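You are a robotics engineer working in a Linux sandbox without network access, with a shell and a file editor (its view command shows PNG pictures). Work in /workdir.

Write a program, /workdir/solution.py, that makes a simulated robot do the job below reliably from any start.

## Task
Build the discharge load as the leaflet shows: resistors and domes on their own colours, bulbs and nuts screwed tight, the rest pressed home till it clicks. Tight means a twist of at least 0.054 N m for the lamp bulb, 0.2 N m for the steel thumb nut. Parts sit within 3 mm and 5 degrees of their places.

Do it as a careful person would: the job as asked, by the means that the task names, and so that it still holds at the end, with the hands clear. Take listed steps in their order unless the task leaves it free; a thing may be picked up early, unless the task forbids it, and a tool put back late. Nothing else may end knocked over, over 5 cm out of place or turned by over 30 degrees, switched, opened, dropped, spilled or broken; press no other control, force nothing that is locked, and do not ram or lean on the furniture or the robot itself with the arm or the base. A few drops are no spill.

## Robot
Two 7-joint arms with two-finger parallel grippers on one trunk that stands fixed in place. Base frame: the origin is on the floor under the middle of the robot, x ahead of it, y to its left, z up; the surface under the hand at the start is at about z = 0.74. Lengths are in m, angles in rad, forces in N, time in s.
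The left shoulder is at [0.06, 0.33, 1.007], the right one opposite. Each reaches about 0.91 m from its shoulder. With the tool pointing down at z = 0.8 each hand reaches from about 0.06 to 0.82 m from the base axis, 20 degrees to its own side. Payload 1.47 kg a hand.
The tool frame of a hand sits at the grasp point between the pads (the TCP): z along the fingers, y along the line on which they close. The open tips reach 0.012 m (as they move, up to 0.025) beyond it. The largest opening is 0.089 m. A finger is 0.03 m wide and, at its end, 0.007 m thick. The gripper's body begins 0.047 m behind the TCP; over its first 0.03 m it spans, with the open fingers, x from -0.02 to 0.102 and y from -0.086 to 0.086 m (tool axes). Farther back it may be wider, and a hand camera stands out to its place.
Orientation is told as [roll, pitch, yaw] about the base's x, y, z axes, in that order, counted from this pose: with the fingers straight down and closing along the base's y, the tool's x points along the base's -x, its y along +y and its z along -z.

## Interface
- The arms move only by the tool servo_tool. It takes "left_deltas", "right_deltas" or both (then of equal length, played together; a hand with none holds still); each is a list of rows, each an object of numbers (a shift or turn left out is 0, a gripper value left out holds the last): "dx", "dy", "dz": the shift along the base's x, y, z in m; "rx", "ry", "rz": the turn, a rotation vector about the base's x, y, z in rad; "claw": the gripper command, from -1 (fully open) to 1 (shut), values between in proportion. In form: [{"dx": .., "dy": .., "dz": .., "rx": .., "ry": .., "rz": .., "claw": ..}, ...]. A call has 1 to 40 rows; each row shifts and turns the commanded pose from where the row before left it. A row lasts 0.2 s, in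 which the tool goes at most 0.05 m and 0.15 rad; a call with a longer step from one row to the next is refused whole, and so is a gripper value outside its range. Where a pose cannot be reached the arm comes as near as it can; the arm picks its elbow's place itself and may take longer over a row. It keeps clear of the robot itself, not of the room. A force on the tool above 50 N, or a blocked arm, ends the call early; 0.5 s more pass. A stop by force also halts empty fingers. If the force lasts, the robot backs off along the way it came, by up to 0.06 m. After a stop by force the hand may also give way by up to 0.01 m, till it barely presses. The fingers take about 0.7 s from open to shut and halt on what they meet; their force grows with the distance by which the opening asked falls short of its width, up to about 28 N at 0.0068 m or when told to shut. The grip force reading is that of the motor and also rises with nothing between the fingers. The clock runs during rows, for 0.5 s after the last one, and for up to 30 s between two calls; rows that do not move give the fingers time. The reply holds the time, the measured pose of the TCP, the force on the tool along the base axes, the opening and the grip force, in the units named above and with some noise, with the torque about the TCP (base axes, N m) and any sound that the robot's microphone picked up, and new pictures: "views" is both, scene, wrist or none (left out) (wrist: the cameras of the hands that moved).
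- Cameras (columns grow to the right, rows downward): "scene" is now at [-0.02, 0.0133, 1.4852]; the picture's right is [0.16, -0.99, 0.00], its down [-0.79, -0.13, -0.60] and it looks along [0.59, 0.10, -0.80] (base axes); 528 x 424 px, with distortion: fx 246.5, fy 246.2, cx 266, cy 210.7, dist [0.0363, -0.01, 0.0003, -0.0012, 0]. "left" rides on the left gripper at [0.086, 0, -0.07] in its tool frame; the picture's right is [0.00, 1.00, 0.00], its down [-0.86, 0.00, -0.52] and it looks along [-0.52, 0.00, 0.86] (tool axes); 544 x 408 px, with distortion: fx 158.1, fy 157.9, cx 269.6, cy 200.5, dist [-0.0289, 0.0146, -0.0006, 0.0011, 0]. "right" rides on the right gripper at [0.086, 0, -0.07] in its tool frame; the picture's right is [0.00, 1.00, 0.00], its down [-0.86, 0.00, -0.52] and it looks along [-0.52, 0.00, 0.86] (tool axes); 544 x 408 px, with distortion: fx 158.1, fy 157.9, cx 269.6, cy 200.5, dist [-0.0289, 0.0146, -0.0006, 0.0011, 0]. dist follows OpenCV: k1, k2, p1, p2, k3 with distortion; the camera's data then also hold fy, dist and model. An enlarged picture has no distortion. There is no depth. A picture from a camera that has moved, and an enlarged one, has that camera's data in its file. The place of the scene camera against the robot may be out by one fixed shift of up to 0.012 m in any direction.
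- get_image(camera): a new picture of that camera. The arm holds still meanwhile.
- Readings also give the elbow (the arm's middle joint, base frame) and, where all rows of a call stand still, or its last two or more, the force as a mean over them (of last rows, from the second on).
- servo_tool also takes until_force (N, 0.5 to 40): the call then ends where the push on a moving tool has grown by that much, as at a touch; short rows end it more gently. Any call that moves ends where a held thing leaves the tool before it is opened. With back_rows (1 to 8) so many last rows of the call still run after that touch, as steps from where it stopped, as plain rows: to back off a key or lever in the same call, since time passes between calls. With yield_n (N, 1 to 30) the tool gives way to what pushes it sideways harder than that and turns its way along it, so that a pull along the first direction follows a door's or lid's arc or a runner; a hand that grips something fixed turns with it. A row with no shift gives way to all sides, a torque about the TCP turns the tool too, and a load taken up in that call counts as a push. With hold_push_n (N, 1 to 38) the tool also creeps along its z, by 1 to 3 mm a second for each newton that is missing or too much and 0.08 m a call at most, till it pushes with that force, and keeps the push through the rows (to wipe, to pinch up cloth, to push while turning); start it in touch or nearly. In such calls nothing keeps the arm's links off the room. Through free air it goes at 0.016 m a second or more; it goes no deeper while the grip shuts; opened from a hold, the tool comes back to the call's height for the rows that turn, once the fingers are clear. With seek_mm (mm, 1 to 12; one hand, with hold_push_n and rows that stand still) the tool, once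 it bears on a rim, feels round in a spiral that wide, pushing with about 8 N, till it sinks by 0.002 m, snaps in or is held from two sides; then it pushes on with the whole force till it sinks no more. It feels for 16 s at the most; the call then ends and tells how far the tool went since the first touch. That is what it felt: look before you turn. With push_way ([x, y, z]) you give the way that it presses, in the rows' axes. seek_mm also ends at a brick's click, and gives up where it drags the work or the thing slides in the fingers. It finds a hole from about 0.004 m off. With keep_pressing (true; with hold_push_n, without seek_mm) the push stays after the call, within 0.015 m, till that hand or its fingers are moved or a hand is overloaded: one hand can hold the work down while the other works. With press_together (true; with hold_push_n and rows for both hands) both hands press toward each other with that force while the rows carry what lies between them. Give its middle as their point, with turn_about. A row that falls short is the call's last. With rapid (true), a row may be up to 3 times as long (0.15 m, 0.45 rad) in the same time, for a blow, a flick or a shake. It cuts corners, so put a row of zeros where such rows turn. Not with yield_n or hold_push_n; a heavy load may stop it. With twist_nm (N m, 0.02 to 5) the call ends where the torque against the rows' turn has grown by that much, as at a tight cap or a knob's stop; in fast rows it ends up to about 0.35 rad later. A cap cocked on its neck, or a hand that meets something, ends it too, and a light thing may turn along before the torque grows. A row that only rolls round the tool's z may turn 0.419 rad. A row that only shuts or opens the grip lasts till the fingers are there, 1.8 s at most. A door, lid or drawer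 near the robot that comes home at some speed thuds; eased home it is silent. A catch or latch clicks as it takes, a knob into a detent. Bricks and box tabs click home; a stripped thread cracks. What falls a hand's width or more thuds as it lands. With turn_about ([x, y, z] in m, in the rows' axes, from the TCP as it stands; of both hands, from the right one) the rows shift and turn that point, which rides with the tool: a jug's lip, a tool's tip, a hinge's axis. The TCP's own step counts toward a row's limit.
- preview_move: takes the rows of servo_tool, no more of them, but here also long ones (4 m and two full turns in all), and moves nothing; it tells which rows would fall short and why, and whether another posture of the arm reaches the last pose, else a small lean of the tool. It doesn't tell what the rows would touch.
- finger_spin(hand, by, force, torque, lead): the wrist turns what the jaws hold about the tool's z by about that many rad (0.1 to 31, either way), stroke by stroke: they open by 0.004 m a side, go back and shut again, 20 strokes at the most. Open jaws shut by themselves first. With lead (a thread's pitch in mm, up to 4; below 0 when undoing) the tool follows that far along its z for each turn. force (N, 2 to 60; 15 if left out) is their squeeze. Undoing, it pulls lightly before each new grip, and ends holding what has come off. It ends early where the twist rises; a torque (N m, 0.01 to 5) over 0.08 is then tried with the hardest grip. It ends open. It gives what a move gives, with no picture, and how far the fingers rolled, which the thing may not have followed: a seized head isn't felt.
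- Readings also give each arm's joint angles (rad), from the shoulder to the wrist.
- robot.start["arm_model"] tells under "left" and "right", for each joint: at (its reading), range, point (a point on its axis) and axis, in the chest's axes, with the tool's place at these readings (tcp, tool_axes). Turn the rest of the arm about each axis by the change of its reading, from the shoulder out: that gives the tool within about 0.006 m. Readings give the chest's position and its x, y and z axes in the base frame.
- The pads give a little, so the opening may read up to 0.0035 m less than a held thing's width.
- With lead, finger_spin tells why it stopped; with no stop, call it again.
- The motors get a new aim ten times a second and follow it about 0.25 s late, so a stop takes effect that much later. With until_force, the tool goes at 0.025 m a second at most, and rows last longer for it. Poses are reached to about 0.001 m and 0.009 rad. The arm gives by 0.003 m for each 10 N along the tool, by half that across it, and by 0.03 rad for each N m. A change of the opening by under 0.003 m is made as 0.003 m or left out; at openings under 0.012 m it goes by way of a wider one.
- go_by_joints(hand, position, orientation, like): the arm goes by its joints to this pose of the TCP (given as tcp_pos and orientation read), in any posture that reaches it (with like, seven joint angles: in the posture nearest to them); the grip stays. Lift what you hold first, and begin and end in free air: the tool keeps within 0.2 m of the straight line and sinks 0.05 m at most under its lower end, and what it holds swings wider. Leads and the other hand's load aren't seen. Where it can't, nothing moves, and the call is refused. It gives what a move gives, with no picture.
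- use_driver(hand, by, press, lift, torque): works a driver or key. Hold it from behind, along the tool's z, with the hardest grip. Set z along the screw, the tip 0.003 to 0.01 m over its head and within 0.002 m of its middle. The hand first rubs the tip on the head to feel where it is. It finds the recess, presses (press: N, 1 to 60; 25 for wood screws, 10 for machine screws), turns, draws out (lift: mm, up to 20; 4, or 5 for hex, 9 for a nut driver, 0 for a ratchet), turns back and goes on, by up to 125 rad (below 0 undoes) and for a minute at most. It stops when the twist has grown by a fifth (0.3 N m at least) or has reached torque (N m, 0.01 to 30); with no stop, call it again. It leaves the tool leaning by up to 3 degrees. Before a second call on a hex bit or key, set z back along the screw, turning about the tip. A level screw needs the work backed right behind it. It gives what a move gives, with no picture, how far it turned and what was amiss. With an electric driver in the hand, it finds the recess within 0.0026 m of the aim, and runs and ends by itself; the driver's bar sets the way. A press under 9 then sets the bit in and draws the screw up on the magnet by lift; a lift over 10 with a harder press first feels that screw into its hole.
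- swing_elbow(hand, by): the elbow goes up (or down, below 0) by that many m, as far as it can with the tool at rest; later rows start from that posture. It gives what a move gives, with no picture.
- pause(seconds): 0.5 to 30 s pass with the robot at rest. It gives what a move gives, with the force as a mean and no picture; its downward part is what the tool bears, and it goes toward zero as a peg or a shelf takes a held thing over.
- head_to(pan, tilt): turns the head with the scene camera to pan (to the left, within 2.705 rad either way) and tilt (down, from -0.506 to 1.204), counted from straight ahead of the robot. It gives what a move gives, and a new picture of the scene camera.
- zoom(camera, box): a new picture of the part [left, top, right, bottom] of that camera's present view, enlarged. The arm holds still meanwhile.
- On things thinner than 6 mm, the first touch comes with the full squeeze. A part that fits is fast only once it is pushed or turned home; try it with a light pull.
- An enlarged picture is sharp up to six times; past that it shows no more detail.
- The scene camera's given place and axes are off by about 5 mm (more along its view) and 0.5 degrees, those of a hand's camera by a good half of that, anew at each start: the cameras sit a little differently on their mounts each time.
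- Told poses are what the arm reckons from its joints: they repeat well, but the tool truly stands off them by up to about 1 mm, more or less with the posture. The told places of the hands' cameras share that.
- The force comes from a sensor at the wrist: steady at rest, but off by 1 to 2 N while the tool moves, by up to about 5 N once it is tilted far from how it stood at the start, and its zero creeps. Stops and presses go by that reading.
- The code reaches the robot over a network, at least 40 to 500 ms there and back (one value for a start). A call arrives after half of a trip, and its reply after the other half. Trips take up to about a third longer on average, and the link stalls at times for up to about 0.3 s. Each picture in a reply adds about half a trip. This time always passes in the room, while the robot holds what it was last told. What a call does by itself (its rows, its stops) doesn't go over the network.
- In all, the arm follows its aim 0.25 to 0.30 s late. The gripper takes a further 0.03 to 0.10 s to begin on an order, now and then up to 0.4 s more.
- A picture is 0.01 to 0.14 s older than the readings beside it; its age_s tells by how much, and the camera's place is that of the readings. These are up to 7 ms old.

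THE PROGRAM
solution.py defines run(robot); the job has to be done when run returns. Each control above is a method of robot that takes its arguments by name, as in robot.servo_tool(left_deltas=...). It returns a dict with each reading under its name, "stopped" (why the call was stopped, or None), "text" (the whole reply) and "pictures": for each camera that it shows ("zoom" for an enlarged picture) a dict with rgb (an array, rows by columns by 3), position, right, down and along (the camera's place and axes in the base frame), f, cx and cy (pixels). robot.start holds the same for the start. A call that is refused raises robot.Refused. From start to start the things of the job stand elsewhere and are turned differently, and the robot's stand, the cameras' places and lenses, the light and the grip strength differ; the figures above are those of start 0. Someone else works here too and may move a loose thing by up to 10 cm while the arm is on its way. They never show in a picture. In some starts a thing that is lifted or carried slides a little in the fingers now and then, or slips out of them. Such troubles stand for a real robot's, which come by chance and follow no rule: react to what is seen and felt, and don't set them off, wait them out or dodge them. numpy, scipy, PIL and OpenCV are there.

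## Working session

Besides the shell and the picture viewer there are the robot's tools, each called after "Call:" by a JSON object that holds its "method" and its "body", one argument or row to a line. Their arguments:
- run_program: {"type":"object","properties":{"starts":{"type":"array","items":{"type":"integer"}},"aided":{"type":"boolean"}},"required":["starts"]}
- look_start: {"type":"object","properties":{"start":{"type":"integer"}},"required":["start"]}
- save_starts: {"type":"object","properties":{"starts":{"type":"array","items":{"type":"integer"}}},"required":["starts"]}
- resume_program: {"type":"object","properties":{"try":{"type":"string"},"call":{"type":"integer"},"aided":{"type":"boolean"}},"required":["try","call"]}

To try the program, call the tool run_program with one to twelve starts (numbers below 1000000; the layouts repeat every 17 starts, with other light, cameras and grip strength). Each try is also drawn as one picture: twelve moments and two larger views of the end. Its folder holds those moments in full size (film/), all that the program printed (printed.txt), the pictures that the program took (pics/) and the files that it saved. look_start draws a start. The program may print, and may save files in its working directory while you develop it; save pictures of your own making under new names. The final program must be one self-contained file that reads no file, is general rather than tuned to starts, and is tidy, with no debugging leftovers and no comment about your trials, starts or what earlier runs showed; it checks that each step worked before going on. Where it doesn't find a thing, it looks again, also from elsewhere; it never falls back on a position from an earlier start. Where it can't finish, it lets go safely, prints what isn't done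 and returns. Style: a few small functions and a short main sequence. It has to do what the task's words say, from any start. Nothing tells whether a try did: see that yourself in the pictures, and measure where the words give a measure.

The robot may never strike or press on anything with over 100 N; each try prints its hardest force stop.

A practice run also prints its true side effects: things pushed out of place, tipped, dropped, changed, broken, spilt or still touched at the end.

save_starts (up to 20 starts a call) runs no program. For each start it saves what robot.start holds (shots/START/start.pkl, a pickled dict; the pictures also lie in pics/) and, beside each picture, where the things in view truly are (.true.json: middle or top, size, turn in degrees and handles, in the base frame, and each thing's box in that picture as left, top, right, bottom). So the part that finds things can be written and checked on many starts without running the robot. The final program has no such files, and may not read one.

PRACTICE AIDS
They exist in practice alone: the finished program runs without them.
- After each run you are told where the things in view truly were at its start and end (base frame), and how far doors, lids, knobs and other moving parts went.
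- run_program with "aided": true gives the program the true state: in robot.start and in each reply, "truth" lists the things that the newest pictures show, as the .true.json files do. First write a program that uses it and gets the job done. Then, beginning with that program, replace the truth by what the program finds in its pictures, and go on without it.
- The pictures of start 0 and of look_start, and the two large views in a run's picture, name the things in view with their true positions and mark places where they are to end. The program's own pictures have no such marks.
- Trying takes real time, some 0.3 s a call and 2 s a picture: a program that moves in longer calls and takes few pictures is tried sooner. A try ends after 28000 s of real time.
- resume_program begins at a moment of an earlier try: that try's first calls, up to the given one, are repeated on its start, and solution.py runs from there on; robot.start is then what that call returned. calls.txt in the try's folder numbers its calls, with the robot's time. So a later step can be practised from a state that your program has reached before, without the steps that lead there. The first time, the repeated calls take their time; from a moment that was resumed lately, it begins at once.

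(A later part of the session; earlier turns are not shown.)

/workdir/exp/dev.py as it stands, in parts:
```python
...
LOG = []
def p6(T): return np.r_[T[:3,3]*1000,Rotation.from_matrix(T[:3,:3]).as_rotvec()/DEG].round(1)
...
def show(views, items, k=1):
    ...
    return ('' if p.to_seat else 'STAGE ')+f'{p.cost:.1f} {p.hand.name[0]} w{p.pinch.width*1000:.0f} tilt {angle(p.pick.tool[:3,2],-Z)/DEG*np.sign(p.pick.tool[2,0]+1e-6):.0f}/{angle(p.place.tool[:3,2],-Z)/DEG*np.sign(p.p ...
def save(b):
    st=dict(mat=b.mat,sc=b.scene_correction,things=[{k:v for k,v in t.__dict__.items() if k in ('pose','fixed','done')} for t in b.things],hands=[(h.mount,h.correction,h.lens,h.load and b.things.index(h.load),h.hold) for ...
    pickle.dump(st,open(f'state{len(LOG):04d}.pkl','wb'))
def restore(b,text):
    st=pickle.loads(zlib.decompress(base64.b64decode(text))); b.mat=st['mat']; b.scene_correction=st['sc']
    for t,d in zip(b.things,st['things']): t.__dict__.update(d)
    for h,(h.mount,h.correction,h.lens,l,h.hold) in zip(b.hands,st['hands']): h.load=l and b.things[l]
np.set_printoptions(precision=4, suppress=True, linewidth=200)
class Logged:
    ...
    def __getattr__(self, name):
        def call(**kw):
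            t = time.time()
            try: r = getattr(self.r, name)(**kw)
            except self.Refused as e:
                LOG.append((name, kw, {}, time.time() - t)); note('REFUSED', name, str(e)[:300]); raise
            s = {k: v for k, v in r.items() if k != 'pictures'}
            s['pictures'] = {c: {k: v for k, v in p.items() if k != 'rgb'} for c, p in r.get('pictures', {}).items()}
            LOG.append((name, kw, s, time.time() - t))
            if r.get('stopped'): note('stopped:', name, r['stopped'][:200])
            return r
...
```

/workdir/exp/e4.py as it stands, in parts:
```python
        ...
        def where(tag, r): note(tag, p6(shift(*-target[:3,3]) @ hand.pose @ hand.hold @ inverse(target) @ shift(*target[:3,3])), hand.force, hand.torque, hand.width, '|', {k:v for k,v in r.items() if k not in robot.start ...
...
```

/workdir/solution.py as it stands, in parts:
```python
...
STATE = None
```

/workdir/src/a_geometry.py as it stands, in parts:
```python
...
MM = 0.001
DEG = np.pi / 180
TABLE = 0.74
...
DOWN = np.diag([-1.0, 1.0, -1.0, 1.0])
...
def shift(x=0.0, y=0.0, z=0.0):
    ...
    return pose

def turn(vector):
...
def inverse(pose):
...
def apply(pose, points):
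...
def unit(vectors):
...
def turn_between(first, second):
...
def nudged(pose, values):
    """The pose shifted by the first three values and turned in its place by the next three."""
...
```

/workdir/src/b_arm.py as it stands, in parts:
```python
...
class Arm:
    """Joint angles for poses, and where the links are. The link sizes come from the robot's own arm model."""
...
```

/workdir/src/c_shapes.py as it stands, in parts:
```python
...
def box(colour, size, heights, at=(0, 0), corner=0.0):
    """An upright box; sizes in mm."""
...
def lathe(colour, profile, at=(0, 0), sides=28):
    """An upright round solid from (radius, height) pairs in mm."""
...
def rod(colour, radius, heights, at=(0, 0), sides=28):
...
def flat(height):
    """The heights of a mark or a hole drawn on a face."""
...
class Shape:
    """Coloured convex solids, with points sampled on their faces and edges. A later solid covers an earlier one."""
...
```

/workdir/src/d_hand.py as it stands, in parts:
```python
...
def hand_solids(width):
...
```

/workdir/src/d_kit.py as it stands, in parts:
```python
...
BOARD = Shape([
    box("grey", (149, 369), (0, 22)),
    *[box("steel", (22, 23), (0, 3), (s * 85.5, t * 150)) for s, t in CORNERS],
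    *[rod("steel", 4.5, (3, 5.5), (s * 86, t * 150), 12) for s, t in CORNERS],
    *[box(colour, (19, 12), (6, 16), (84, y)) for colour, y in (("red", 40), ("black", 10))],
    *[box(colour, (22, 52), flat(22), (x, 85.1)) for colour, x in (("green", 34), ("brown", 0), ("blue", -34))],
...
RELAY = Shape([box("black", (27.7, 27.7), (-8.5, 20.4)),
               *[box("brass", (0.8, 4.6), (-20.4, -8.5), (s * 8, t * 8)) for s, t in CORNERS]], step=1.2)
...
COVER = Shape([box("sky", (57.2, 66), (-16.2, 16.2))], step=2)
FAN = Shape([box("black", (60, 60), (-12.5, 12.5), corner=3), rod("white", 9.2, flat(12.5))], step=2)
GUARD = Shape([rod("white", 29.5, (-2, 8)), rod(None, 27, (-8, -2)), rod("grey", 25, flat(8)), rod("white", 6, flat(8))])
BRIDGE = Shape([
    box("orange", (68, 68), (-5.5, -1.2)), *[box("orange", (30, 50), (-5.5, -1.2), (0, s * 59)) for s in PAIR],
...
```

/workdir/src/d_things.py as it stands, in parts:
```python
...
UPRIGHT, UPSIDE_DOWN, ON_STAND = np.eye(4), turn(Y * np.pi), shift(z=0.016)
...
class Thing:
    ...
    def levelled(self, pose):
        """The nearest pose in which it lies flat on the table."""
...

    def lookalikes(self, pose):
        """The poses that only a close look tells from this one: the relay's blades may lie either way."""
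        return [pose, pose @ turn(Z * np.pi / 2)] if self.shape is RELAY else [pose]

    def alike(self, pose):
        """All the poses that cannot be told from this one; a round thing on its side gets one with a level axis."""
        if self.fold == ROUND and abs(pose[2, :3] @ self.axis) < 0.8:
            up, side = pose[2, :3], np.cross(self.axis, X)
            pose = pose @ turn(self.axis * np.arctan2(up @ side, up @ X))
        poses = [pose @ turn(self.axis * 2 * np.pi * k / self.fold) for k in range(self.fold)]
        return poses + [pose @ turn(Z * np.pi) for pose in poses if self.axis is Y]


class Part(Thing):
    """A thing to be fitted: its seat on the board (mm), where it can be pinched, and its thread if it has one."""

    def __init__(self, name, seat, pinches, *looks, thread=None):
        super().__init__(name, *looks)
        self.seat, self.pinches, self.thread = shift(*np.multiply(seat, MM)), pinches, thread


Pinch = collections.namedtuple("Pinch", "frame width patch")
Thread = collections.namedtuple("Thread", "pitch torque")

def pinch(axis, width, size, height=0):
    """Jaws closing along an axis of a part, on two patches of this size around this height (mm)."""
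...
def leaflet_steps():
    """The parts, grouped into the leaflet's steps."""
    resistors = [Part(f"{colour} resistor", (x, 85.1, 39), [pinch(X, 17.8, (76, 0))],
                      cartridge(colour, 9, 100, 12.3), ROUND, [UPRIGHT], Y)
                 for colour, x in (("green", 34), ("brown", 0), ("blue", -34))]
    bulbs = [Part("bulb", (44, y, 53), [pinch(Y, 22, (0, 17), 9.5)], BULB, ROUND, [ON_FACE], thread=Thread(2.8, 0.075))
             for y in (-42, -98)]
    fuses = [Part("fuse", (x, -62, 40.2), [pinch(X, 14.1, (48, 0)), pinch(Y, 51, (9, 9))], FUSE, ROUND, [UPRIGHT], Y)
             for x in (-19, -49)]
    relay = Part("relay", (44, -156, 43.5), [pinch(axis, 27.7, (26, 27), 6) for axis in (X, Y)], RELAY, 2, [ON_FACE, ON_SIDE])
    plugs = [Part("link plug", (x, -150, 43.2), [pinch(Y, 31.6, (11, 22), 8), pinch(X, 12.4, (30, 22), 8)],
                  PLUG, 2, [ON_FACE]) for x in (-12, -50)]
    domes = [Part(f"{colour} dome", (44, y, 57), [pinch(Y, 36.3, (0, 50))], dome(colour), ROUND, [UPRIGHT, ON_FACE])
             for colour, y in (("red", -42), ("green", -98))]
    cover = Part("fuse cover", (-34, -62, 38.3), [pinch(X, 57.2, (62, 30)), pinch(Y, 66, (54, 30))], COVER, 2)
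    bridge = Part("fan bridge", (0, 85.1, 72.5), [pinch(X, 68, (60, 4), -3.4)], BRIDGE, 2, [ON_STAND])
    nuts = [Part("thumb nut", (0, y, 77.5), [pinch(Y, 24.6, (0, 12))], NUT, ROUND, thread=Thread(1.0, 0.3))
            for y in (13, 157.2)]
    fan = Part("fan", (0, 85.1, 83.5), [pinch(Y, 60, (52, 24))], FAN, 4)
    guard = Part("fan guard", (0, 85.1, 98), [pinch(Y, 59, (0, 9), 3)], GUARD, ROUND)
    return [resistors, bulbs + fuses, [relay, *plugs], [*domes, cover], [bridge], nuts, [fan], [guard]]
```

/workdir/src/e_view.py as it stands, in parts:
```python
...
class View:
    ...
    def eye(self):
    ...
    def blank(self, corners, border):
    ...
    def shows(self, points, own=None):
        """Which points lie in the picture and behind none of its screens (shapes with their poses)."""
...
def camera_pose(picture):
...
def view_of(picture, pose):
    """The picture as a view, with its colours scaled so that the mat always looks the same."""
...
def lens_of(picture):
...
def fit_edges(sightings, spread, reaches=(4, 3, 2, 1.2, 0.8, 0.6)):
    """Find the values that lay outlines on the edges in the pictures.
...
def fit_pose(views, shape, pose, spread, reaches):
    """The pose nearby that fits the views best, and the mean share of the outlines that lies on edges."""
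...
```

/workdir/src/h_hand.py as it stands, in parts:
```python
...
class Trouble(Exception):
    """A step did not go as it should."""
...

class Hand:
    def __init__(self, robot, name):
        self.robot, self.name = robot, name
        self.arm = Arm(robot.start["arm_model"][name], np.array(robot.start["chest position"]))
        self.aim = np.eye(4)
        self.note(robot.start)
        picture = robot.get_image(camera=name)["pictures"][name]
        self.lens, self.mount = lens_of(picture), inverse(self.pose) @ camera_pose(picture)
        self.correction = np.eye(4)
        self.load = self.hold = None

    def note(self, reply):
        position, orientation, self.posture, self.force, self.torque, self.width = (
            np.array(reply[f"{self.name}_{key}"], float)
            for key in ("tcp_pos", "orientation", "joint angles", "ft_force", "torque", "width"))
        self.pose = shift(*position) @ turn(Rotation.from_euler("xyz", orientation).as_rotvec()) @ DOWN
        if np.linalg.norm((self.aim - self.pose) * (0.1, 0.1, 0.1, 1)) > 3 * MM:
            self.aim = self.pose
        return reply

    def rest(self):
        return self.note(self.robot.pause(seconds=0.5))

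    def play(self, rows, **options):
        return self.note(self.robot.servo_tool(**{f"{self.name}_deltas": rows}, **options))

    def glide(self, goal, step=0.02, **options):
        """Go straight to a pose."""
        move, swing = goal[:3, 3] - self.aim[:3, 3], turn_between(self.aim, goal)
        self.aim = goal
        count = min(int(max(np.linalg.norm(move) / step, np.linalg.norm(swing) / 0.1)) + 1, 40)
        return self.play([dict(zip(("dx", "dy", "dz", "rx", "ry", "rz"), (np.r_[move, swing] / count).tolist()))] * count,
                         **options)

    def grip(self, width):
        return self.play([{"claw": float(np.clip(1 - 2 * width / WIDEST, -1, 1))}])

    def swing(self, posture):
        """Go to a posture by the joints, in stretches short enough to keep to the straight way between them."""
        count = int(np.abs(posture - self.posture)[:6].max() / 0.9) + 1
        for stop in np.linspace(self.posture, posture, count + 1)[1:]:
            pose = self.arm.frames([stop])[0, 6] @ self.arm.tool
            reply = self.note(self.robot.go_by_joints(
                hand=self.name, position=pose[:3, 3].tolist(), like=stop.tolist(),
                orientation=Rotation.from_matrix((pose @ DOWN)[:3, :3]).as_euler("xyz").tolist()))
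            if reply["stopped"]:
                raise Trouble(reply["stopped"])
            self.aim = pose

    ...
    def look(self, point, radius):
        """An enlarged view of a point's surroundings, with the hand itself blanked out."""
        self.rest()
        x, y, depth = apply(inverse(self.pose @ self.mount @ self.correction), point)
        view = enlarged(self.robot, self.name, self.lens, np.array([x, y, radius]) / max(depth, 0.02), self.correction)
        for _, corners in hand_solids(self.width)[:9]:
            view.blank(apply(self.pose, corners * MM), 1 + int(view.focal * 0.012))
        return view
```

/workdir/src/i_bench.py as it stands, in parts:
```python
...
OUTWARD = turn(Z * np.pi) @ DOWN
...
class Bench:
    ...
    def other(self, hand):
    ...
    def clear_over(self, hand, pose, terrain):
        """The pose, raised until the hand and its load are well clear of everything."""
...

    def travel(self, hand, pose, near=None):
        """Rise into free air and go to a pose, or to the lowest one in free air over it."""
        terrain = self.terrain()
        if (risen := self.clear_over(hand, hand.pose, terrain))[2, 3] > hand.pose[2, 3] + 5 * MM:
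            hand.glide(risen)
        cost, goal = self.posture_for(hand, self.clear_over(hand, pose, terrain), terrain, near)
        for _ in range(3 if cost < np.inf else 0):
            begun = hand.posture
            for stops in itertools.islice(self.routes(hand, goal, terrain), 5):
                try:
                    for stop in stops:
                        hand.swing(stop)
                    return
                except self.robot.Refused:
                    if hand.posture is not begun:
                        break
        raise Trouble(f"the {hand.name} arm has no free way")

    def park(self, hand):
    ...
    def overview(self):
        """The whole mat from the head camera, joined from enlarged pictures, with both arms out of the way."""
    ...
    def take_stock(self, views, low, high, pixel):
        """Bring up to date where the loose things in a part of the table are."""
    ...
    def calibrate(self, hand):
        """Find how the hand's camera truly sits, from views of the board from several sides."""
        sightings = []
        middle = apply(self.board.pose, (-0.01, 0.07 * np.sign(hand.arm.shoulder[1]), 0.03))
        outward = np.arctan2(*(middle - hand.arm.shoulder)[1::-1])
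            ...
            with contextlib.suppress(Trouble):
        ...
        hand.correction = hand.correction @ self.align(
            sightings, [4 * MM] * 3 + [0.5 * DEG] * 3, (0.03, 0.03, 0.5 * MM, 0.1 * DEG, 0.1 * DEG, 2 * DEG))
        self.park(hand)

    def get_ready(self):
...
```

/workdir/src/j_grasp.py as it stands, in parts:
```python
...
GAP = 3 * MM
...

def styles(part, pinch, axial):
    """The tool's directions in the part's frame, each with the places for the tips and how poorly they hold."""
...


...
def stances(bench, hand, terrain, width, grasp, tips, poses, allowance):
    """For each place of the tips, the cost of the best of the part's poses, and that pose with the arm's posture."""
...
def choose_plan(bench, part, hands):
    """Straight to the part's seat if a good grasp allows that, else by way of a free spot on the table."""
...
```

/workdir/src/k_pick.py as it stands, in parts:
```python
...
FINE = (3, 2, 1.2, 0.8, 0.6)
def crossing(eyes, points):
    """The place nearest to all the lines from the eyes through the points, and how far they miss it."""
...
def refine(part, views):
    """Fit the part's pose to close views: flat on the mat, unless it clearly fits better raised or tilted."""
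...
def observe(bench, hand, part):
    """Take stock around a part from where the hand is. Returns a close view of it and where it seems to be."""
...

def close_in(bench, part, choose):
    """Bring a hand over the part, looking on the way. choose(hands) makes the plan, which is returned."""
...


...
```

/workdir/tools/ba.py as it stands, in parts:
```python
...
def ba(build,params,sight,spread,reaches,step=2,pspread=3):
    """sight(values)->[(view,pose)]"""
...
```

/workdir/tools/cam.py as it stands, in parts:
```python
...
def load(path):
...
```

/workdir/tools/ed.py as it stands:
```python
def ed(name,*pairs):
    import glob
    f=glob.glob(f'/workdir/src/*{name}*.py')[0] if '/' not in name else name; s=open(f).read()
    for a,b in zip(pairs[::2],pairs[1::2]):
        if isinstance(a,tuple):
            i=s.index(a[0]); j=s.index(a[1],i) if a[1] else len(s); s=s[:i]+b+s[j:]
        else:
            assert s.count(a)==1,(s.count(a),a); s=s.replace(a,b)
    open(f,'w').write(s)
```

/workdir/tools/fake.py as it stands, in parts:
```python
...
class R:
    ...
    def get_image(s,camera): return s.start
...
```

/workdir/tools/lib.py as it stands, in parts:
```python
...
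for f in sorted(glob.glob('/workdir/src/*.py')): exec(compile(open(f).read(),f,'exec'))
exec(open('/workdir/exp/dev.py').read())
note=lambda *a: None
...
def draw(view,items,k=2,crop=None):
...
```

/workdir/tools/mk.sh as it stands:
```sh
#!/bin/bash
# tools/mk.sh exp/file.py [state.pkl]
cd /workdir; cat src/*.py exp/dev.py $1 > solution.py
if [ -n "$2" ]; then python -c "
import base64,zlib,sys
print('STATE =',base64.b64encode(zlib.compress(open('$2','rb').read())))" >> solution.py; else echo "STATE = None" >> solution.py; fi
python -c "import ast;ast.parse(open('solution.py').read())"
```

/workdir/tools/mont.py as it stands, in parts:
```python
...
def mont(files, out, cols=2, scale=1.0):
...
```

View /workdir/tmp/a.png

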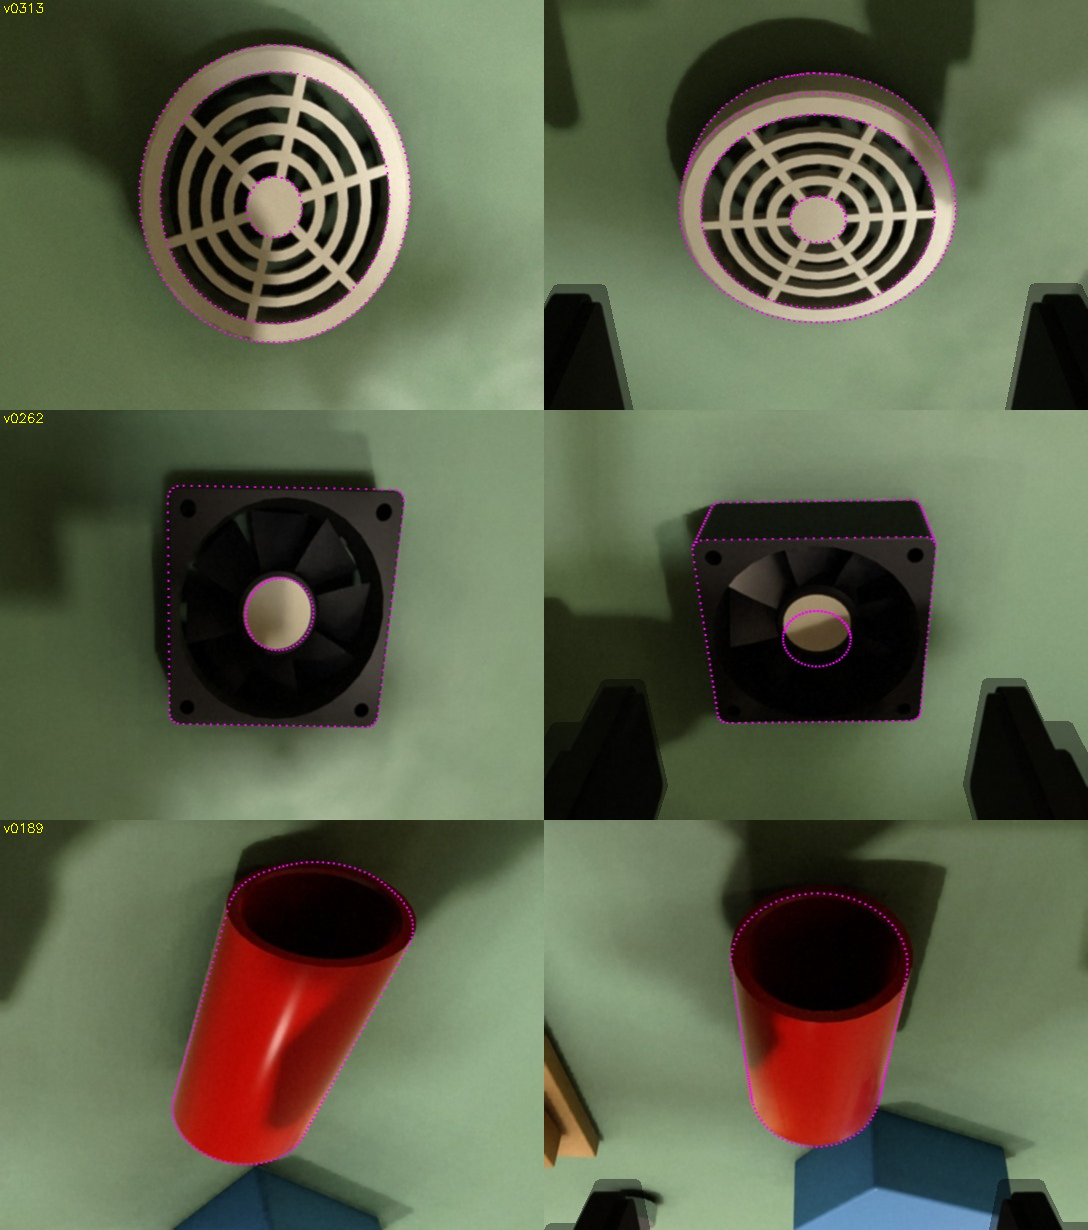

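View /workdir/tmp/b.png

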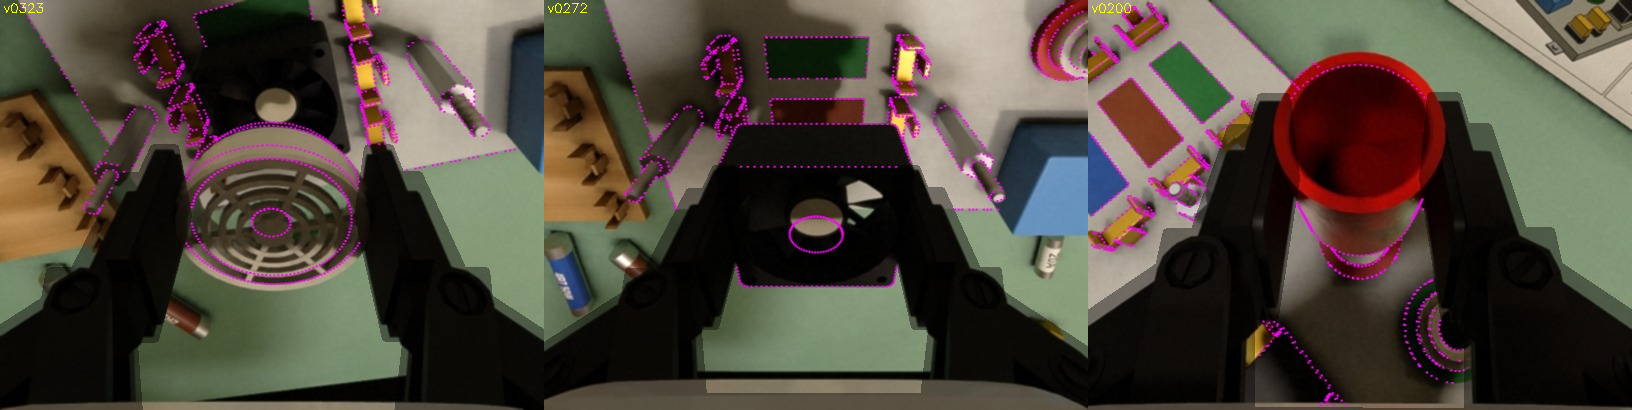

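```bash
cd /workdir && cat >> tools/lib.py <<'E'
import functools as _ft
@_ft.cache
def runlog(run): return pickle.load(open(f'/workdir/runs/{run}/log.pkl','rb'))
def logview(run,call,h=None,blank=True):
    """the zoom of call number `call` (1-based) as the program saw it; returns view, tool pose"""
    s,L=runlog(run); zs=[i for i,l in enumerate(L,1) if l[0]=='zoom' and l[2]]; call=max(i for i in zs if i<=call)
    f=sorted(glob.glob(f'/workdir/runs/{run}/pics/*_zoom.png'),key=lambda f:int(f.split('/')[-1].split('_')[0]))[-len(zs):][zs.index(call)]
    st=pickle.load(open(sorted(glob.glob(f'/workdir/runs/{run}/state*.pkl'))[0],'rb'))
    cam=L[call-1][1]['camera']; p=dict(L[call-1][2]['pictures']['zoom'],rgb=load(f)['rgb'])
    if cam=='scene': return view_of(p,camera_pose(p)@st['sc']),None
    H=st['hands'][cam=='right']; lift=shift(z=H[5] if len(H)>5 else 0)
    v=view_of(p,lift@camera_pose(p)@H[1]); r=L[call-2][2]
    T=lift@shift(*r[cam+'_tcp_pos'])@turn(Rotation.from_euler('xyz',r[cam+'_orientation']).as_rotvec())@DOWN
    for _,c in hand_solids(r[cam+'_width'])[:9]: v.blank(apply(T,c*MM),1+int(v.focal*0.012))
    return v,T
def zooms(run,lo,hi): return [i for i,l in enumerate(runlog(run)[1],1) if l[0]=='zoom' and lo<=i<=hi]
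def T6(*v): return shift(*np.array(v[:3])*MM)@turn(np.array(v[3:])*DEG)
E
python - <<'E'
import sys; sys.path.insert(0,'tools')
from ed import ed
ed('c_shapes','''A later solid covers an earlier one."""

    def __init__(self, solids, step=1.5):
        self.colours =''','''A later solid covers an earlier one.

    What lies less than `relief` mm under a face still shows.
    """

    def __init__(self, solids, step=1.5, relief=0.1):
        self.relief = np.float32(relief * MM)
        self.colours =''','(depth < -0.1 * MM)','(depth < -self.relief)','np.float32(0.1 * MM))','self.relief)')
E
cat > tmp/t.py <<'E'
import sys; sys.path.insert(0,'/workdir/tools')
from ba import *
run='009_start17'
print(zooms(run,250,330))
vs=[logview(run,c)[0] for c in zooms(run,285,313)[1::2]]
P0=T6(677.4,549.4,746.5,0,0,0)
def build(p): return [rod("white",p.R,(p.lo,8),sides=40),rod(None,p.r,(-8,p.lo),sides=40),*[rod("grey",p[k],flat(8),sides=40) for k in 'abcdefgh']]
p,x=ba(build,dict(R=29.5,lo=-2,r=27,a=25,b=21.2,c=19,d=16.2,e=14,f=11,g=9,h=6.2),lambda v:[(w,nudged(P0,v)) for w in vs],[2*MM]*3+[DEG,DEG,0],(1,1,.8,.6,.5,.5))
print(x*1000)
ims=[draw(v,[(Shape(build(p)),nudged(P0,x))],2,(700,700)) for v in vs[:2]]
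vs=[logview(run,c)[0] for c in zooms(run,250,262)[1::2]]
P0=T6(538.4,605.4,751.1,0,0,48.8)
def build(p): return [rod("white",p.r,flat(p.z))]
p,x=ba(build,dict(r=9.2,z=9),lambda v:[(w,nudged(P0,v)) for w in vs],[0.1*MM]*3+[0,0,0],(2,1,.8,.6,.5,.5))
mont(ims,'tmp/a.png',2)
E
python tmp/t.py
```

```text
[255, 257, 260, 262, 272, 275, 280, 284, 291, 293, 296, 298, 301, 303, 306, 308, 311, 313, 323, 326]
R=29.41 lo=-2.63 r=27.14 a=24.95 b=21.10 c=18.90 d=16.09 e=13.88 f=11.09 g=8.88 h=6.07
shares [0.82 0.81 0.82 0.8  0.83]
[0.01 0.08 0.31 1.42 1.1  0.  ]
r=9.58 z=4.89
shares [0.97 0.99]
```

View /workdir/tmp/a.png

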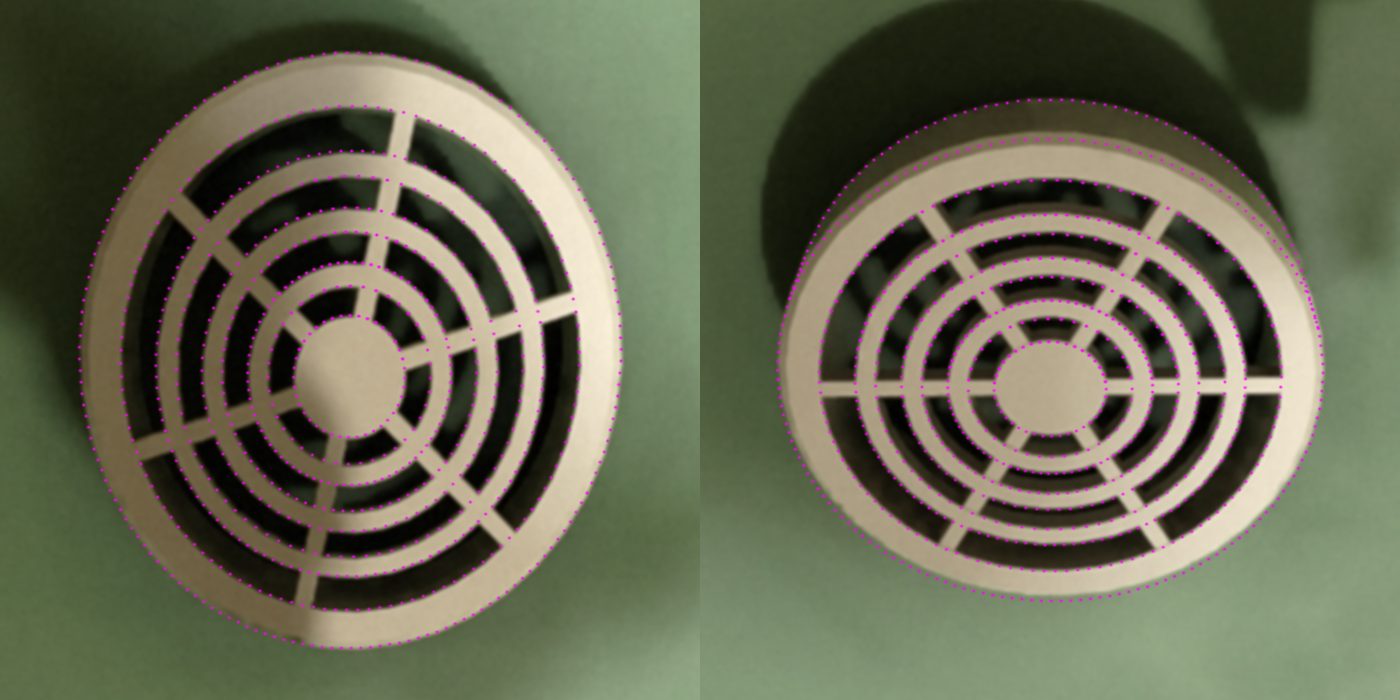

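```bash
cd /workdir && python - <<'E'
import sys; sys.path.insert(0,'tools')
from ed import ed
ed('d_kit',('FAN = Shape','BRIDGE ='),'''FAN = Shape([box("black", (60, 60), (-12.5, 12.5), corner=3), rod("white", 9.6, flat(5))], step=2, relief=8)
GUARD = Shape([lathe("white", [(29.5, -2), (29.5, 7), (28.5, 8)]), rod(None, 27, (-8, -2)),
               *[rod("grey", radius, flat(8)) for radius in (25, 21.1, 18.9, 16.1, 13.9, 11.1, 8.9)],
               rod("white", 6, flat(8))])
''')
ed('d_things',('    def lookalikes','    def alike'),'''    def lookalikes(self, pose):
        """The poses that only a close look tells from this one: the relay's blades or a dome's mouth turned round."""
        if self.name.endswith("dome"):
            return [pose, pose @ UPSIDE_DOWN]
        return [pose, pose @ turn(Z * np.pi / 2)] if self.shape is RELAY else [pose]

''',('class Part','Pinch ='),'''class Part(Thing):
    """A thing to be fitted: its seat on the board, how far over the seat it enters (mm), and where it can be pinched."""

    def __init__(self, name, seat, entry, pinches, *looks, thread=None):
        super().__init__(name, *looks)
        self.seat, self.entry = shift(*np.multiply(seat, MM)), entry * MM
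        self.pinches, self.thread = pinches, thread


''','85.1, 39), [','85.1, 39), 11, [','(44, y, 53), [','(44, y, 54), 16, [','40.2), [','40.2), 9, [','43.5), [','43.5), 12, [','43.2), [','43.2), 16.5, [',
'(44, y, 57), [','(44, y, 57), 52, [','38.3), [','38.3), 26, [','72.5), [','72.5), 19, [','77.5), [','77.5), 16, [','83.5), [','83.5), 7, [','85.1, 98), [','85.1, 98), 6, [')
ed('h_hand',('class Hand:','    def rest'),'''class Hand:
    def __init__(self, robot, name):
        self.robot, self.name = robot, name
        self.aim, self.correction = np.eye(4), np.eye(4)
        self.load = self.hold = None
        self.held_width, self.clicked = 0.0, False
        self.set_lift(0.0)
        self.note(robot.start)
        picture = robot.get_image(camera=name)["pictures"][name]
        self.lens, self.mount = lens_of(picture), inverse(self.pose) @ camera_pose(picture)

    def set_lift(self, lift):
        """Allow for the hand standing this much higher than its arm tells."""
        self.lift = Z * lift
        self.arm = Arm(self.robot.start["arm_model"][self.name], self.robot.start["chest position"] + self.lift)

    def note(self, reply):
        position, orientation, self.posture, self.force, self.torque, self.width = (
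            np.array(reply[f"{self.name}_{key}"], float)
            for key in ("tcp_pos", "orientation", "joint angles", "ft_force", "torque", "width"))
        self.pose = shift(*position + self.lift) @ turn(Rotation.from_euler("xyz", orientation).as_rotvec()) @ DOWN
        self.clicked |= "snap" in reply.get("heard", "")
        if np.linalg.norm((self.aim - self.pose) * (0.1, 0.1, 0.1, 1)) > 3 * MM:
            self.aim = self.pose
        if self.load and self.width < self.held_width - 4 * MM:
            self.load = None
            raise Trouble("it slipped from the fingers")
        return reply

''','position=pose[:3, 3].tolist()','position=(pose[:3, 3] - self.lift).tolist()',
'''        for _, corners in hand_solids(self.width)[:9]:''','''        view.pose = shift(*self.lift) @ view.pose
        for _, corners in hand_solids(self.width)[:9]:''')
ed('i_bench','''(0.03, 0.03, 0.5 * MM, 0.1 * DEG, 0.1 * DEG, 2 * DEG))
        self.park(hand)''','''(0.03, 0.03, 2 * MM, 0.1 * DEG, 0.1 * DEG, 2 * DEG))
        hand.set_lift(TABLE - self.board.pose[2, 3])
        self.board.pose = self.board.levelled(self.board.pose)
        self.park(hand)''',
'''        terrain = self.terrain()
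        if (risen := self.clear_over(hand, hand.pose, terrain))[2, 3] > hand.pose[2, 3] + 5 * MM:
            hand.glide(risen)
''','''        terrain = self.terrain()
        self.rise(hand, terrain)
''','''    def travel(''','''    def rise(self, hand, terrain):
        if (risen := self.clear_over(hand, hand.pose, terrain))[2, 3] > hand.pose[2, 3] + 5 * MM:
            hand.glide(risen, 0.01)

    def travel(''')
ed('j_grasp','''def styles(part, pinch, axial):''','''def styles(part, pinch, axial):''')
ed('k_pick',('def close_in',None),'''def close_in(bench, part):
    """Bring a hand over the part, looking at it from two places on the way. Returns the plan for moving it."""
    plan, looks, planned_for = choose_plan(bench, part, bench.hands), [], np.zeros(3)
    hand = plan.hand
    bench.park(bench.other(hand))
    hand.grip(max(0.07, plan.pinch.width + 2 * GAP))
    for _ in range(6):
        tool = plan.pick.tool
        back = unit((0.3 * unit(hand.arm.shoulder - tool[:3, 3]) - tool[:3, 2]) * (1, 1, 0))
        bench.travel(hand, tool if looks else shift(*0.08 * back + 0.1 * Z) @ tool, plan.pick.posture)
        looks = [*looks[:1], observe(bench, hand, part)]
        views, places = zip(*looks)
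        place, miss = crossing([view.eye for view in views], places)
        note('crossing', place, miss)
        if miss > 3 * MM or abs(place[2] - part.pose[2, 3] - 0.015) > 0.035:
            looks = []
        elif len(looks) > 1:
            part.pose = shift(*place - part.pose[:3, 3]) @ part.pose
            if refine(part, views) < 0.25:
                part.pose = None
                raise Trouble("it does not look like that part")
            if np.linalg.norm(part.pose[:3, 3] - planned_for) < MM:
                return plan
            planned_for = part.pose[:3, 3]
        if len(looks) > 1 or np.linalg.norm((part.pose - plan.pick.part)[:3, 3]) > 0.01:
            plan = choose_plan(bench, part, [hand])
        if len(looks) > 1 and np.linalg.norm(turn_between(hand.pose, plan.pick.tool)) < 0.3:
            return plan
    raise Trouble("it does not keep still")


def pick(bench, part):
    plan = close_in(bench, part)
    hand, tool = plan.hand, plan.pick.tool
    hand.grip(plan.pinch.width + 2 * GAP)
    hand.glide(shift(z=-0.025) @ bench.clear_over(hand, tool, bench.terrain()), until_force=8)
    hand.glide(tool, 0.005, until_force=6)
    note('at grasp', p6(inverse(tool) @ hand.pose), hand.posture, plan.pick.posture)
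    if np.linalg.norm((hand.pose - tool)[:3, 3]) > 3 * MM:
        raise Trouble("the fingers met something on the way down")
    hand.grip(0)
    note('width', hand.width, plan.pinch.width)
    if abs(hand.width + MM - plan.pinch.width) > 4 * MM:
        hand.grip(plan.pinch.width + 2 * GAP)
        raise Trouble("the fingers did not get hold of it")
    hand.load, hand.held_width, hand.hold, part.pose = part, hand.width, inverse(hand.pose) @ plan.pick.part, None
    hand.hold[1, 3] = (inverse(tool) @ plan.pick.part)[1, 3]
    return plan
''')
open('src/l_fit.py','w').write('''

# ---------------------------------------------------------------- putting a part in its place

PUSH = 38


def sight_load(bench, hand, target):
    """Find how the load sits in the fingers, where it may have slid. Returns the view, which also shows the target."""
    part, fits = hand.load, []
    view = hand.look((hand.pose @ hand.hold + target)[:3, 3] / 2, part.shape.radius + 0.035)
    for slide in itertools.product((0, -7 * MM, 7 * MM), [0], (0, -7 * MM, 7 * MM), [0], (0, -0.25, 0.25), [0]):
        guess = nudged(hand.hold, slide)
        values, (share,) = fit_edges(lambda values: [(view, part.shape, hand.pose @ nudged(guess, values))],
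                                     (2 * MM, MM, 2 * MM, 2 * DEG, 5 * DEG, 2 * DEG), (4, 3, *FINE) if any(slide) else FINE)
        fits.append((share - 0.05 * any(slide), nudged(guess, values)))
    share, hold = max(fits, key=first)
    note('inhand', p6(nudged(hold, -np.r_[hand.hold[:3,3],0,0,0])@inverse(shift(*-hand.hold[:3,3])@hand.hold)), share, fits[0][0]); show([view], [(part.shape, hand.pose @ hold), (BOARD, bench.board.pose)])
    if share < 0.3:
        raise Trouble("it does not sit right in the fingers")
    hand.hold = hold
    view.screens = [(part.shape, hand.pose @ hold)]
    return view


def board_in(bench, view):
    """How the board is shifted in this view from where it is taken to be."""
    view.screens += [(part.shape, part.pose) for part in bench.parts if part.fixed]
    pose, share = fit_pose([view], BOARD, bench.board.pose, [MM] * 3 + [0.2 * DEG] * 3, FINE)
    note('board', p6(inverse(bench.board.pose) @ pose), share)
    return pose @ inverse(bench.board.pose) if share > 0.35 else np.eye(4)


def height_over(hand, target):
    return (hand.pose @ hand.hold - target)[2, 3]


def lower(hand, target):
    """Lower the load until it touches. Returns how far it then is over the target."""
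    r = hand.glide(shift(z=-3 * MM) @ target @ inverse(hand.hold), 2 * MM, until_force=4); where('touch', hand, target, r)
    return height_over(hand, target)


def let_go(bench, hand):
    hand.load.pose, hand.load = hand.pose @ hand.hold, None
    hand.grip(hand.width + 2 * GAP)
    bench.rise(hand, bench.terrain())


def put_down(bench, hand, stance):
    bench.travel(hand, stance.tool, stance.posture)
    hand.glide(shift(z=-2 * MM) @ stance.tool, 4 * MM, until_force=4)
    let_go(bench, hand)


def line_up(bench, hand, stance):
    """Hold the load just over the mouth of its seat. Returns the seat as the hand's camera sees it."""
    bench.travel(hand, stance.tool, stance.posture)
    for _ in range(5):
        seat = board_in(bench, sight_load(bench, hand, stance.part)) @ stance.part
        goal = shift(z=hand.load.entry + 5 * MM) @ seat @ inverse(hand.hold)
        off = np.linalg.norm((goal - hand.pose) * (0.03, 0.03, 0.03, 1))
        hand.glide(goal, 0.01, until_force=8)
        if off < 2.5 * MM:
            return seat
    raise Trouble("it cannot be lined up with its seat")


def press(hand, seat):
    """Press straight down, and ease off again."""
    r = hand.play([{}] * 15, hold_push_n=PUSH, push_way=[0, 0, -1]); where('press', hand, seat, r)


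def insert(bench, hand, stance):
    """Set the load into its seat and, unless it has a thread, press it home."""
    part, seat = hand.load, line_up(bench, hand, stance)
    hand.clicked = False; save(bench)
    if lower(hand, seat) > part.entry - 2 * MM:
        r = hand.play([{}] * 3, hold_push_n=8, push_way=[0, 0, -1], seek_mm=4); where('seek', hand, seat, r)
        if height_over(hand, seat) > part.entry - 2 * MM:
            raise Trouble("it does not go into its seat")
    if not part.thread:
        press(hand, seat)
    let_go(bench, hand)


def reach_from_above(bench, hand, part, opening, height):
    """Bring the finger tips straight down over the part in its seat, to a height over the seat or till they touch."""
    seat, terrain = bench.board.pose @ part.seat, bench.terrain(without=part)
    (cost,), (stance,) = stances(bench, hand, terrain, opening, shift(z=height) @ turn(turn_between(UPRIGHT, part.pinches[0].frame)) @ DOWN,
                                 np.zeros((1, 3)), part.alike(seat), np.inf)
    if cost == np.inf:
        raise Trouble("the hand cannot get at it from above")
    hand.grip(opening)
    bench.travel(hand, stance.tool, stance.posture)
    view = hand.look(seat[:3, 3], part.shape.radius + 0.035)
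    view.screens = [(part.shape, part.pose)]
    tool = board_in(bench, view) @ stance.tool; show([view], [(part.shape, seat)]); hand.hold = inverse(tool) @ seat
    hand.glide(shift(z=hand.pose[2, 3] - tool[2, 3] - 0.025) @ tool)
    r = hand.glide(tool, 3 * MM, until_force=5); where('above', hand, seat, r)


def screw_tight(bench, hand, part):
    grip = part.pinches[0]
    reach_from_above(bench, hand, part, grip.width + 0.014, (part.pose - bench.board.pose @ part.seat)[2, 3] + apply(grip.frame, grip.patch)[:, 2].min() + 2 * MM)
    save(bench)
    for _ in range(8):
        reply = hand.note(bench.robot.finger_spin(hand=hand.name, by=31, torque=part.thread.torque, lead=part.thread.pitch)); where('spin', hand, bench.board.pose @ part.seat, reply)
        if reply["stopped"] and reply["fingers rolled"] < 1:
            break
    bench.rise(hand, bench.terrain())


def fit(bench, part):
    """One go at a part: it ends fast in its seat, or on a spot from where it can be taken there."""
    plan = pick(bench, part)
    hand = plan.hand
    if not plan.to_seat:
        return put_down(bench, hand, plan.place)
    try:
        insert(bench, hand, plan.place)
    except Trouble:
        if hand.load:
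            put_down(bench, hand, plan.pick)
        raise
    if part.thread:
        screw_tight(bench, hand, part)
    elif not hand.clicked:
        reach_from_above(bench, hand, part, max(0, part.pinches[0].width - 0.016), part.shape.corners[:, 2].max())
        press(hand, bench.board.pose @ part.seat)
        bench.rise(hand, bench.terrain())
        if not hand.clicked: note('NO CLICK')
    part.pose, part.fixed = bench.board.pose @ part.seat, True
    v=hand.look(part.pose[:3,3], part.shape.radius+0.02); show([v],[(part.shape,part.pose)])
''')
open('src/m_job.py','w').write('''

# ---------------------------------------------------------------- the job

def search(bench, part):
    """Look for a lost part with the head camera, and then with the hands' cameras from place to place."""
    bench.take_stock(bench.overview(), *bench.mat, MM)
    for x, y in itertools.product((0.7, 0.4), np.arange(bench.mat[0, 1] + 0.1, bench.wall - 0.1, 0.2)):
        if part.pose is None:
            hand, middle = bench.hands[y < 0], np.array([x + 0.05, y])
            with contextlib.suppress(Trouble):
                bench.park(bench.other(hand))
                bench.travel(hand, shift(x, y, TABLE + 0.17) @ turn(-Y * 0.3) @ OUTWARD)
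                bench.take_stock([hand.look((*middle, TABLE), 0.22)], middle - 0.3, middle + 0.3, MM)
    if part.pose is None:
        raise Trouble("it is nowhere to be seen")


def do_step(bench, parts):
    """Fit the parts of one step of the leaflet, coming back to those that give trouble."""
    troubles = {}
    for part in parts * 6:
        if not part.fixed:
            try:
                save(bench); note('=====', part.name, bench.parts.index(part))
                if part.pose is None:
                    search(bench, part)
                fit(bench, part)
            except (Trouble, bench.robot.Refused) as trouble:
                troubles[part] = trouble; note('TROUBLE', trouble)
    if left := [f"{part.name}: {troubles.get(part, 'no grasp takes it to its seat')}" for part in parts if not part.fixed]:
        raise Trouble("; ".join(left))


def run(robot):
    bench = Bench(robot)
    try:
        bench.get_ready()
        for parts in bench.steps:
            do_step(bench, parts)
    except (Trouble, robot.Refused) as trouble:
        print(f"Stopped ({trouble}). Not fitted:", ", ".join(part.name for part in bench.parts if not part.fixed))
    for hand in bench.hands:
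        bench.park(hand)
''')
ed('/workdir/exp/dev.py',('def save(b)','np.set_print'),'''def where(tag, hand, target, r):
    note(tag, p6(shift(*-target[:3,3]) @ hand.pose @ hand.hold @ inverse(target) @ shift(*target[:3,3])), hand.force, hand.torque, hand.width, '|', *[f'{k[-12:]}={v}' for k,v in r.items() if k not in hand.robot.start and k!='pictures' and 'allow' not in k and 'stopped' not in k])
def save(b):
    st=dict(mat=b.mat,sc=b.scene_correction,things=[{k:v for k,v in t.__dict__.items() if k in ('pose','fixed')} for t in b.things],hands=[(h.mount,h.correction,h.lens,h.load and b.things.index(h.load),h.hold,h.lift[2]) for h in b.hands])
    pickle.dump(st,open(f'state{len(LOG):04d}.pkl','wb'))
def restore(b,st):
    b.mat=st['mat']; b.scene_correction=st['sc']
    for t,d in zip(b.things,st['things']): t.__dict__.update(d)
    for h,(h.mount,h.correction,h.lens,l,h.hold,lift) in zip(b.hands,st['hands']): h.load=l and b.things[l]; h.set_lift(lift)
_ready=Bench.get_ready
def _get_ready(b):
    if STATE:
        restore(b,pickle.loads(zlib.decompress(base64.b64decode(STATE))))
        for h in b.hands: h.note(b.robot.start)
    else: _ready(b)
    note('lost', [t.name for t in b.things if t.pose is None]); hook(b)
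Bench.get_ready=_get_ready
def hook(b): pass
main=run
''',"if r.get('stopped'): note('stopped:', name, r['stopped'][:200])","""if r.get('stopped') and 'as much as was asked' not in r['stopped']: note('stopped:', name, r['stopped'][:200])
            if r.get('heard'): note('heard:', name, r['heard'])
            for k in r:
                if 'out of reach' in k: note('SHORT', k, str(r[k])[:100])""")
open('exp/full.py','w').write('')
E
tools/mk.sh exp/full.py; cat tmp/det.py
```

```text
exec(open('/workdir/tools/lib.py').read())
import json
def runs(): return [(i,f'004_start{i}' if i<9 else f'007_start{i+17}') for i in range(17)]
sel=[int(a) for a in sys.argv[1:]]
for i,run in runs():
    if sel and i not in sel: continue
    class R: start=pickle.load(open(f'/workdir/shots/{i}/start.pkl','rb'))
    b=Bench(R); t0=time.time(); views=[vf(f) for f in sorted(glob.glob(f'/workdir/runs/{run}/pics/*_zoom.png'))]
    b.find_fixtures(views); t1=time.time(); v=b.take_stock(views,*b.mat,MM)
    tr=json.load(open(f'/workdir/shots/{i}/pics/000_scene.true.json'))['things']; out=[]
    for th in b.things:
        if th.pose is None: out.append(f'{th.name}:NONE'); continue
        w=th.name.split()
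        d=min([np.linalg.norm(np.array(t['centre'][:2])-th.pose[:2,3]) for t in tr if t['name'].endswith(w[-1]) and w[0] in t['name']] or [0])
        if d>0.052 or th.score<0.45: out.append(f"{th.name}:{th.score:.2f}"+(f'(!!{d*1000:.0f})' if d>0.052 else ''))
    print(i,f'{t1-t0:.1f}s {time.time()-t1:.0f}s',b.mat[:,1],p6(inverse(b.board.pose)@b.leaflet.pose)[[0,1,5]],' '.join(out),flush=True)
    v.rgb[v.open==0]*=0.5; v.open[:]=1; v.screens=[]
    cv2.imwrite(f'/workdir/tmp/det{i}.png',draw(v,[(t.shape,t.pose) for t in b.things if t.pose is not None],1))
    pickle.dump((b.mat,[t.pose for t in b.things]),open(f'/workdir/tmp/lay{i}.pkl','wb'))
```

```bash
cd /workdir && ls src && sed -i "s/    class R: start=\(.*\)/    class R:\n        start=\1\n        def get_image(camera): return R.start/; s/^    pickle.dump.*$//" tmp/det.py && (python tmp/det.py 0 2 4 6 8 10 12 14 16 & python tmp/det.py 1 3 5 7 9 11 13 15; wait) && tools/mk.sh exp/full.py && echo ok
```

```text
a_geometry.py
b_arm.py
c_shapes.py
d_hand.py
d_kit.py
d_things.py
e_view.py
f_find.py
g_terrain.py
h_hand.py
i_bench.py
j_grasp.py
k_pick.py
l_fit.py
m_job.py
0 6.0s 9s [-0.47  0.75] [228.48 -34.77   2.14] relay:0.41 stand:NONE
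1 5.9s 9s [-0.61  0.6 ] [190.17  57.51  -1.84] fuse:0.39 stand:NONE
2 6.3s 9s [-0.67  0.55] [179.15  19.65   0.61] stand:0.20
3 6.2s 9s [-0.63  0.6 ] [235.27 -16.62   0.65] fuse:0.36 fuse:0.29 stand:NONE
4 6.3s 9s [-0.56  0.64] [216.63  63.75  -0.45] fuse:0.42 stand:NONE
5 6.3s 9s [-0.51  0.68] [212.07  43.36   6.68] stand:NONE
6 6.2s 8s [-0.62  0.59] [194.02 -95.55   0.48] stand:NONE
7 6.1s 9s [-0.57  0.65] [220.38 -31.95  -2.02] fuse:0.28 stand:NONE
8 5.8s 9s [-0.58  0.64] [224.25  83.77   0.  ] stand:NONE
9 6.0s 9s [-0.56  0.68] [230.17  76.15  -2.99] fuse:0.39 stand:NONE
10 5.5s 8s [-0.7   0.49] [210.43  34.51  -0.15] green resistor:0.36 fuse:0.45 fuse:0.41 stand:NONE
11 5.6s 9s [-0.5  0.7] [191.7   37.3   -2.06] fuse:0.45 fuse:0.44 stand:NONE
12 5.6s 10s [-0.58  0.65] [197.39  -5.83  -2.  ] stand:NONE
13 5.5s 9s [-0.58  0.63] [233.07  46.04  -1.59] fuse:0.32 relay:0.33 stand:NONE
14 5.7s 9s [-0.61  0.61] [221.06  37.65  -3.24] stand:NONE
15 6.5s 8s [-0.61  0.6 ] [209.88 103.13   2.49] fuse:0.44 stand:NONE
16 4.0s 7s [-0.48  0.73] [181.28 -75.22   1.05] link plug:0.32 stand:0.21
ok
```

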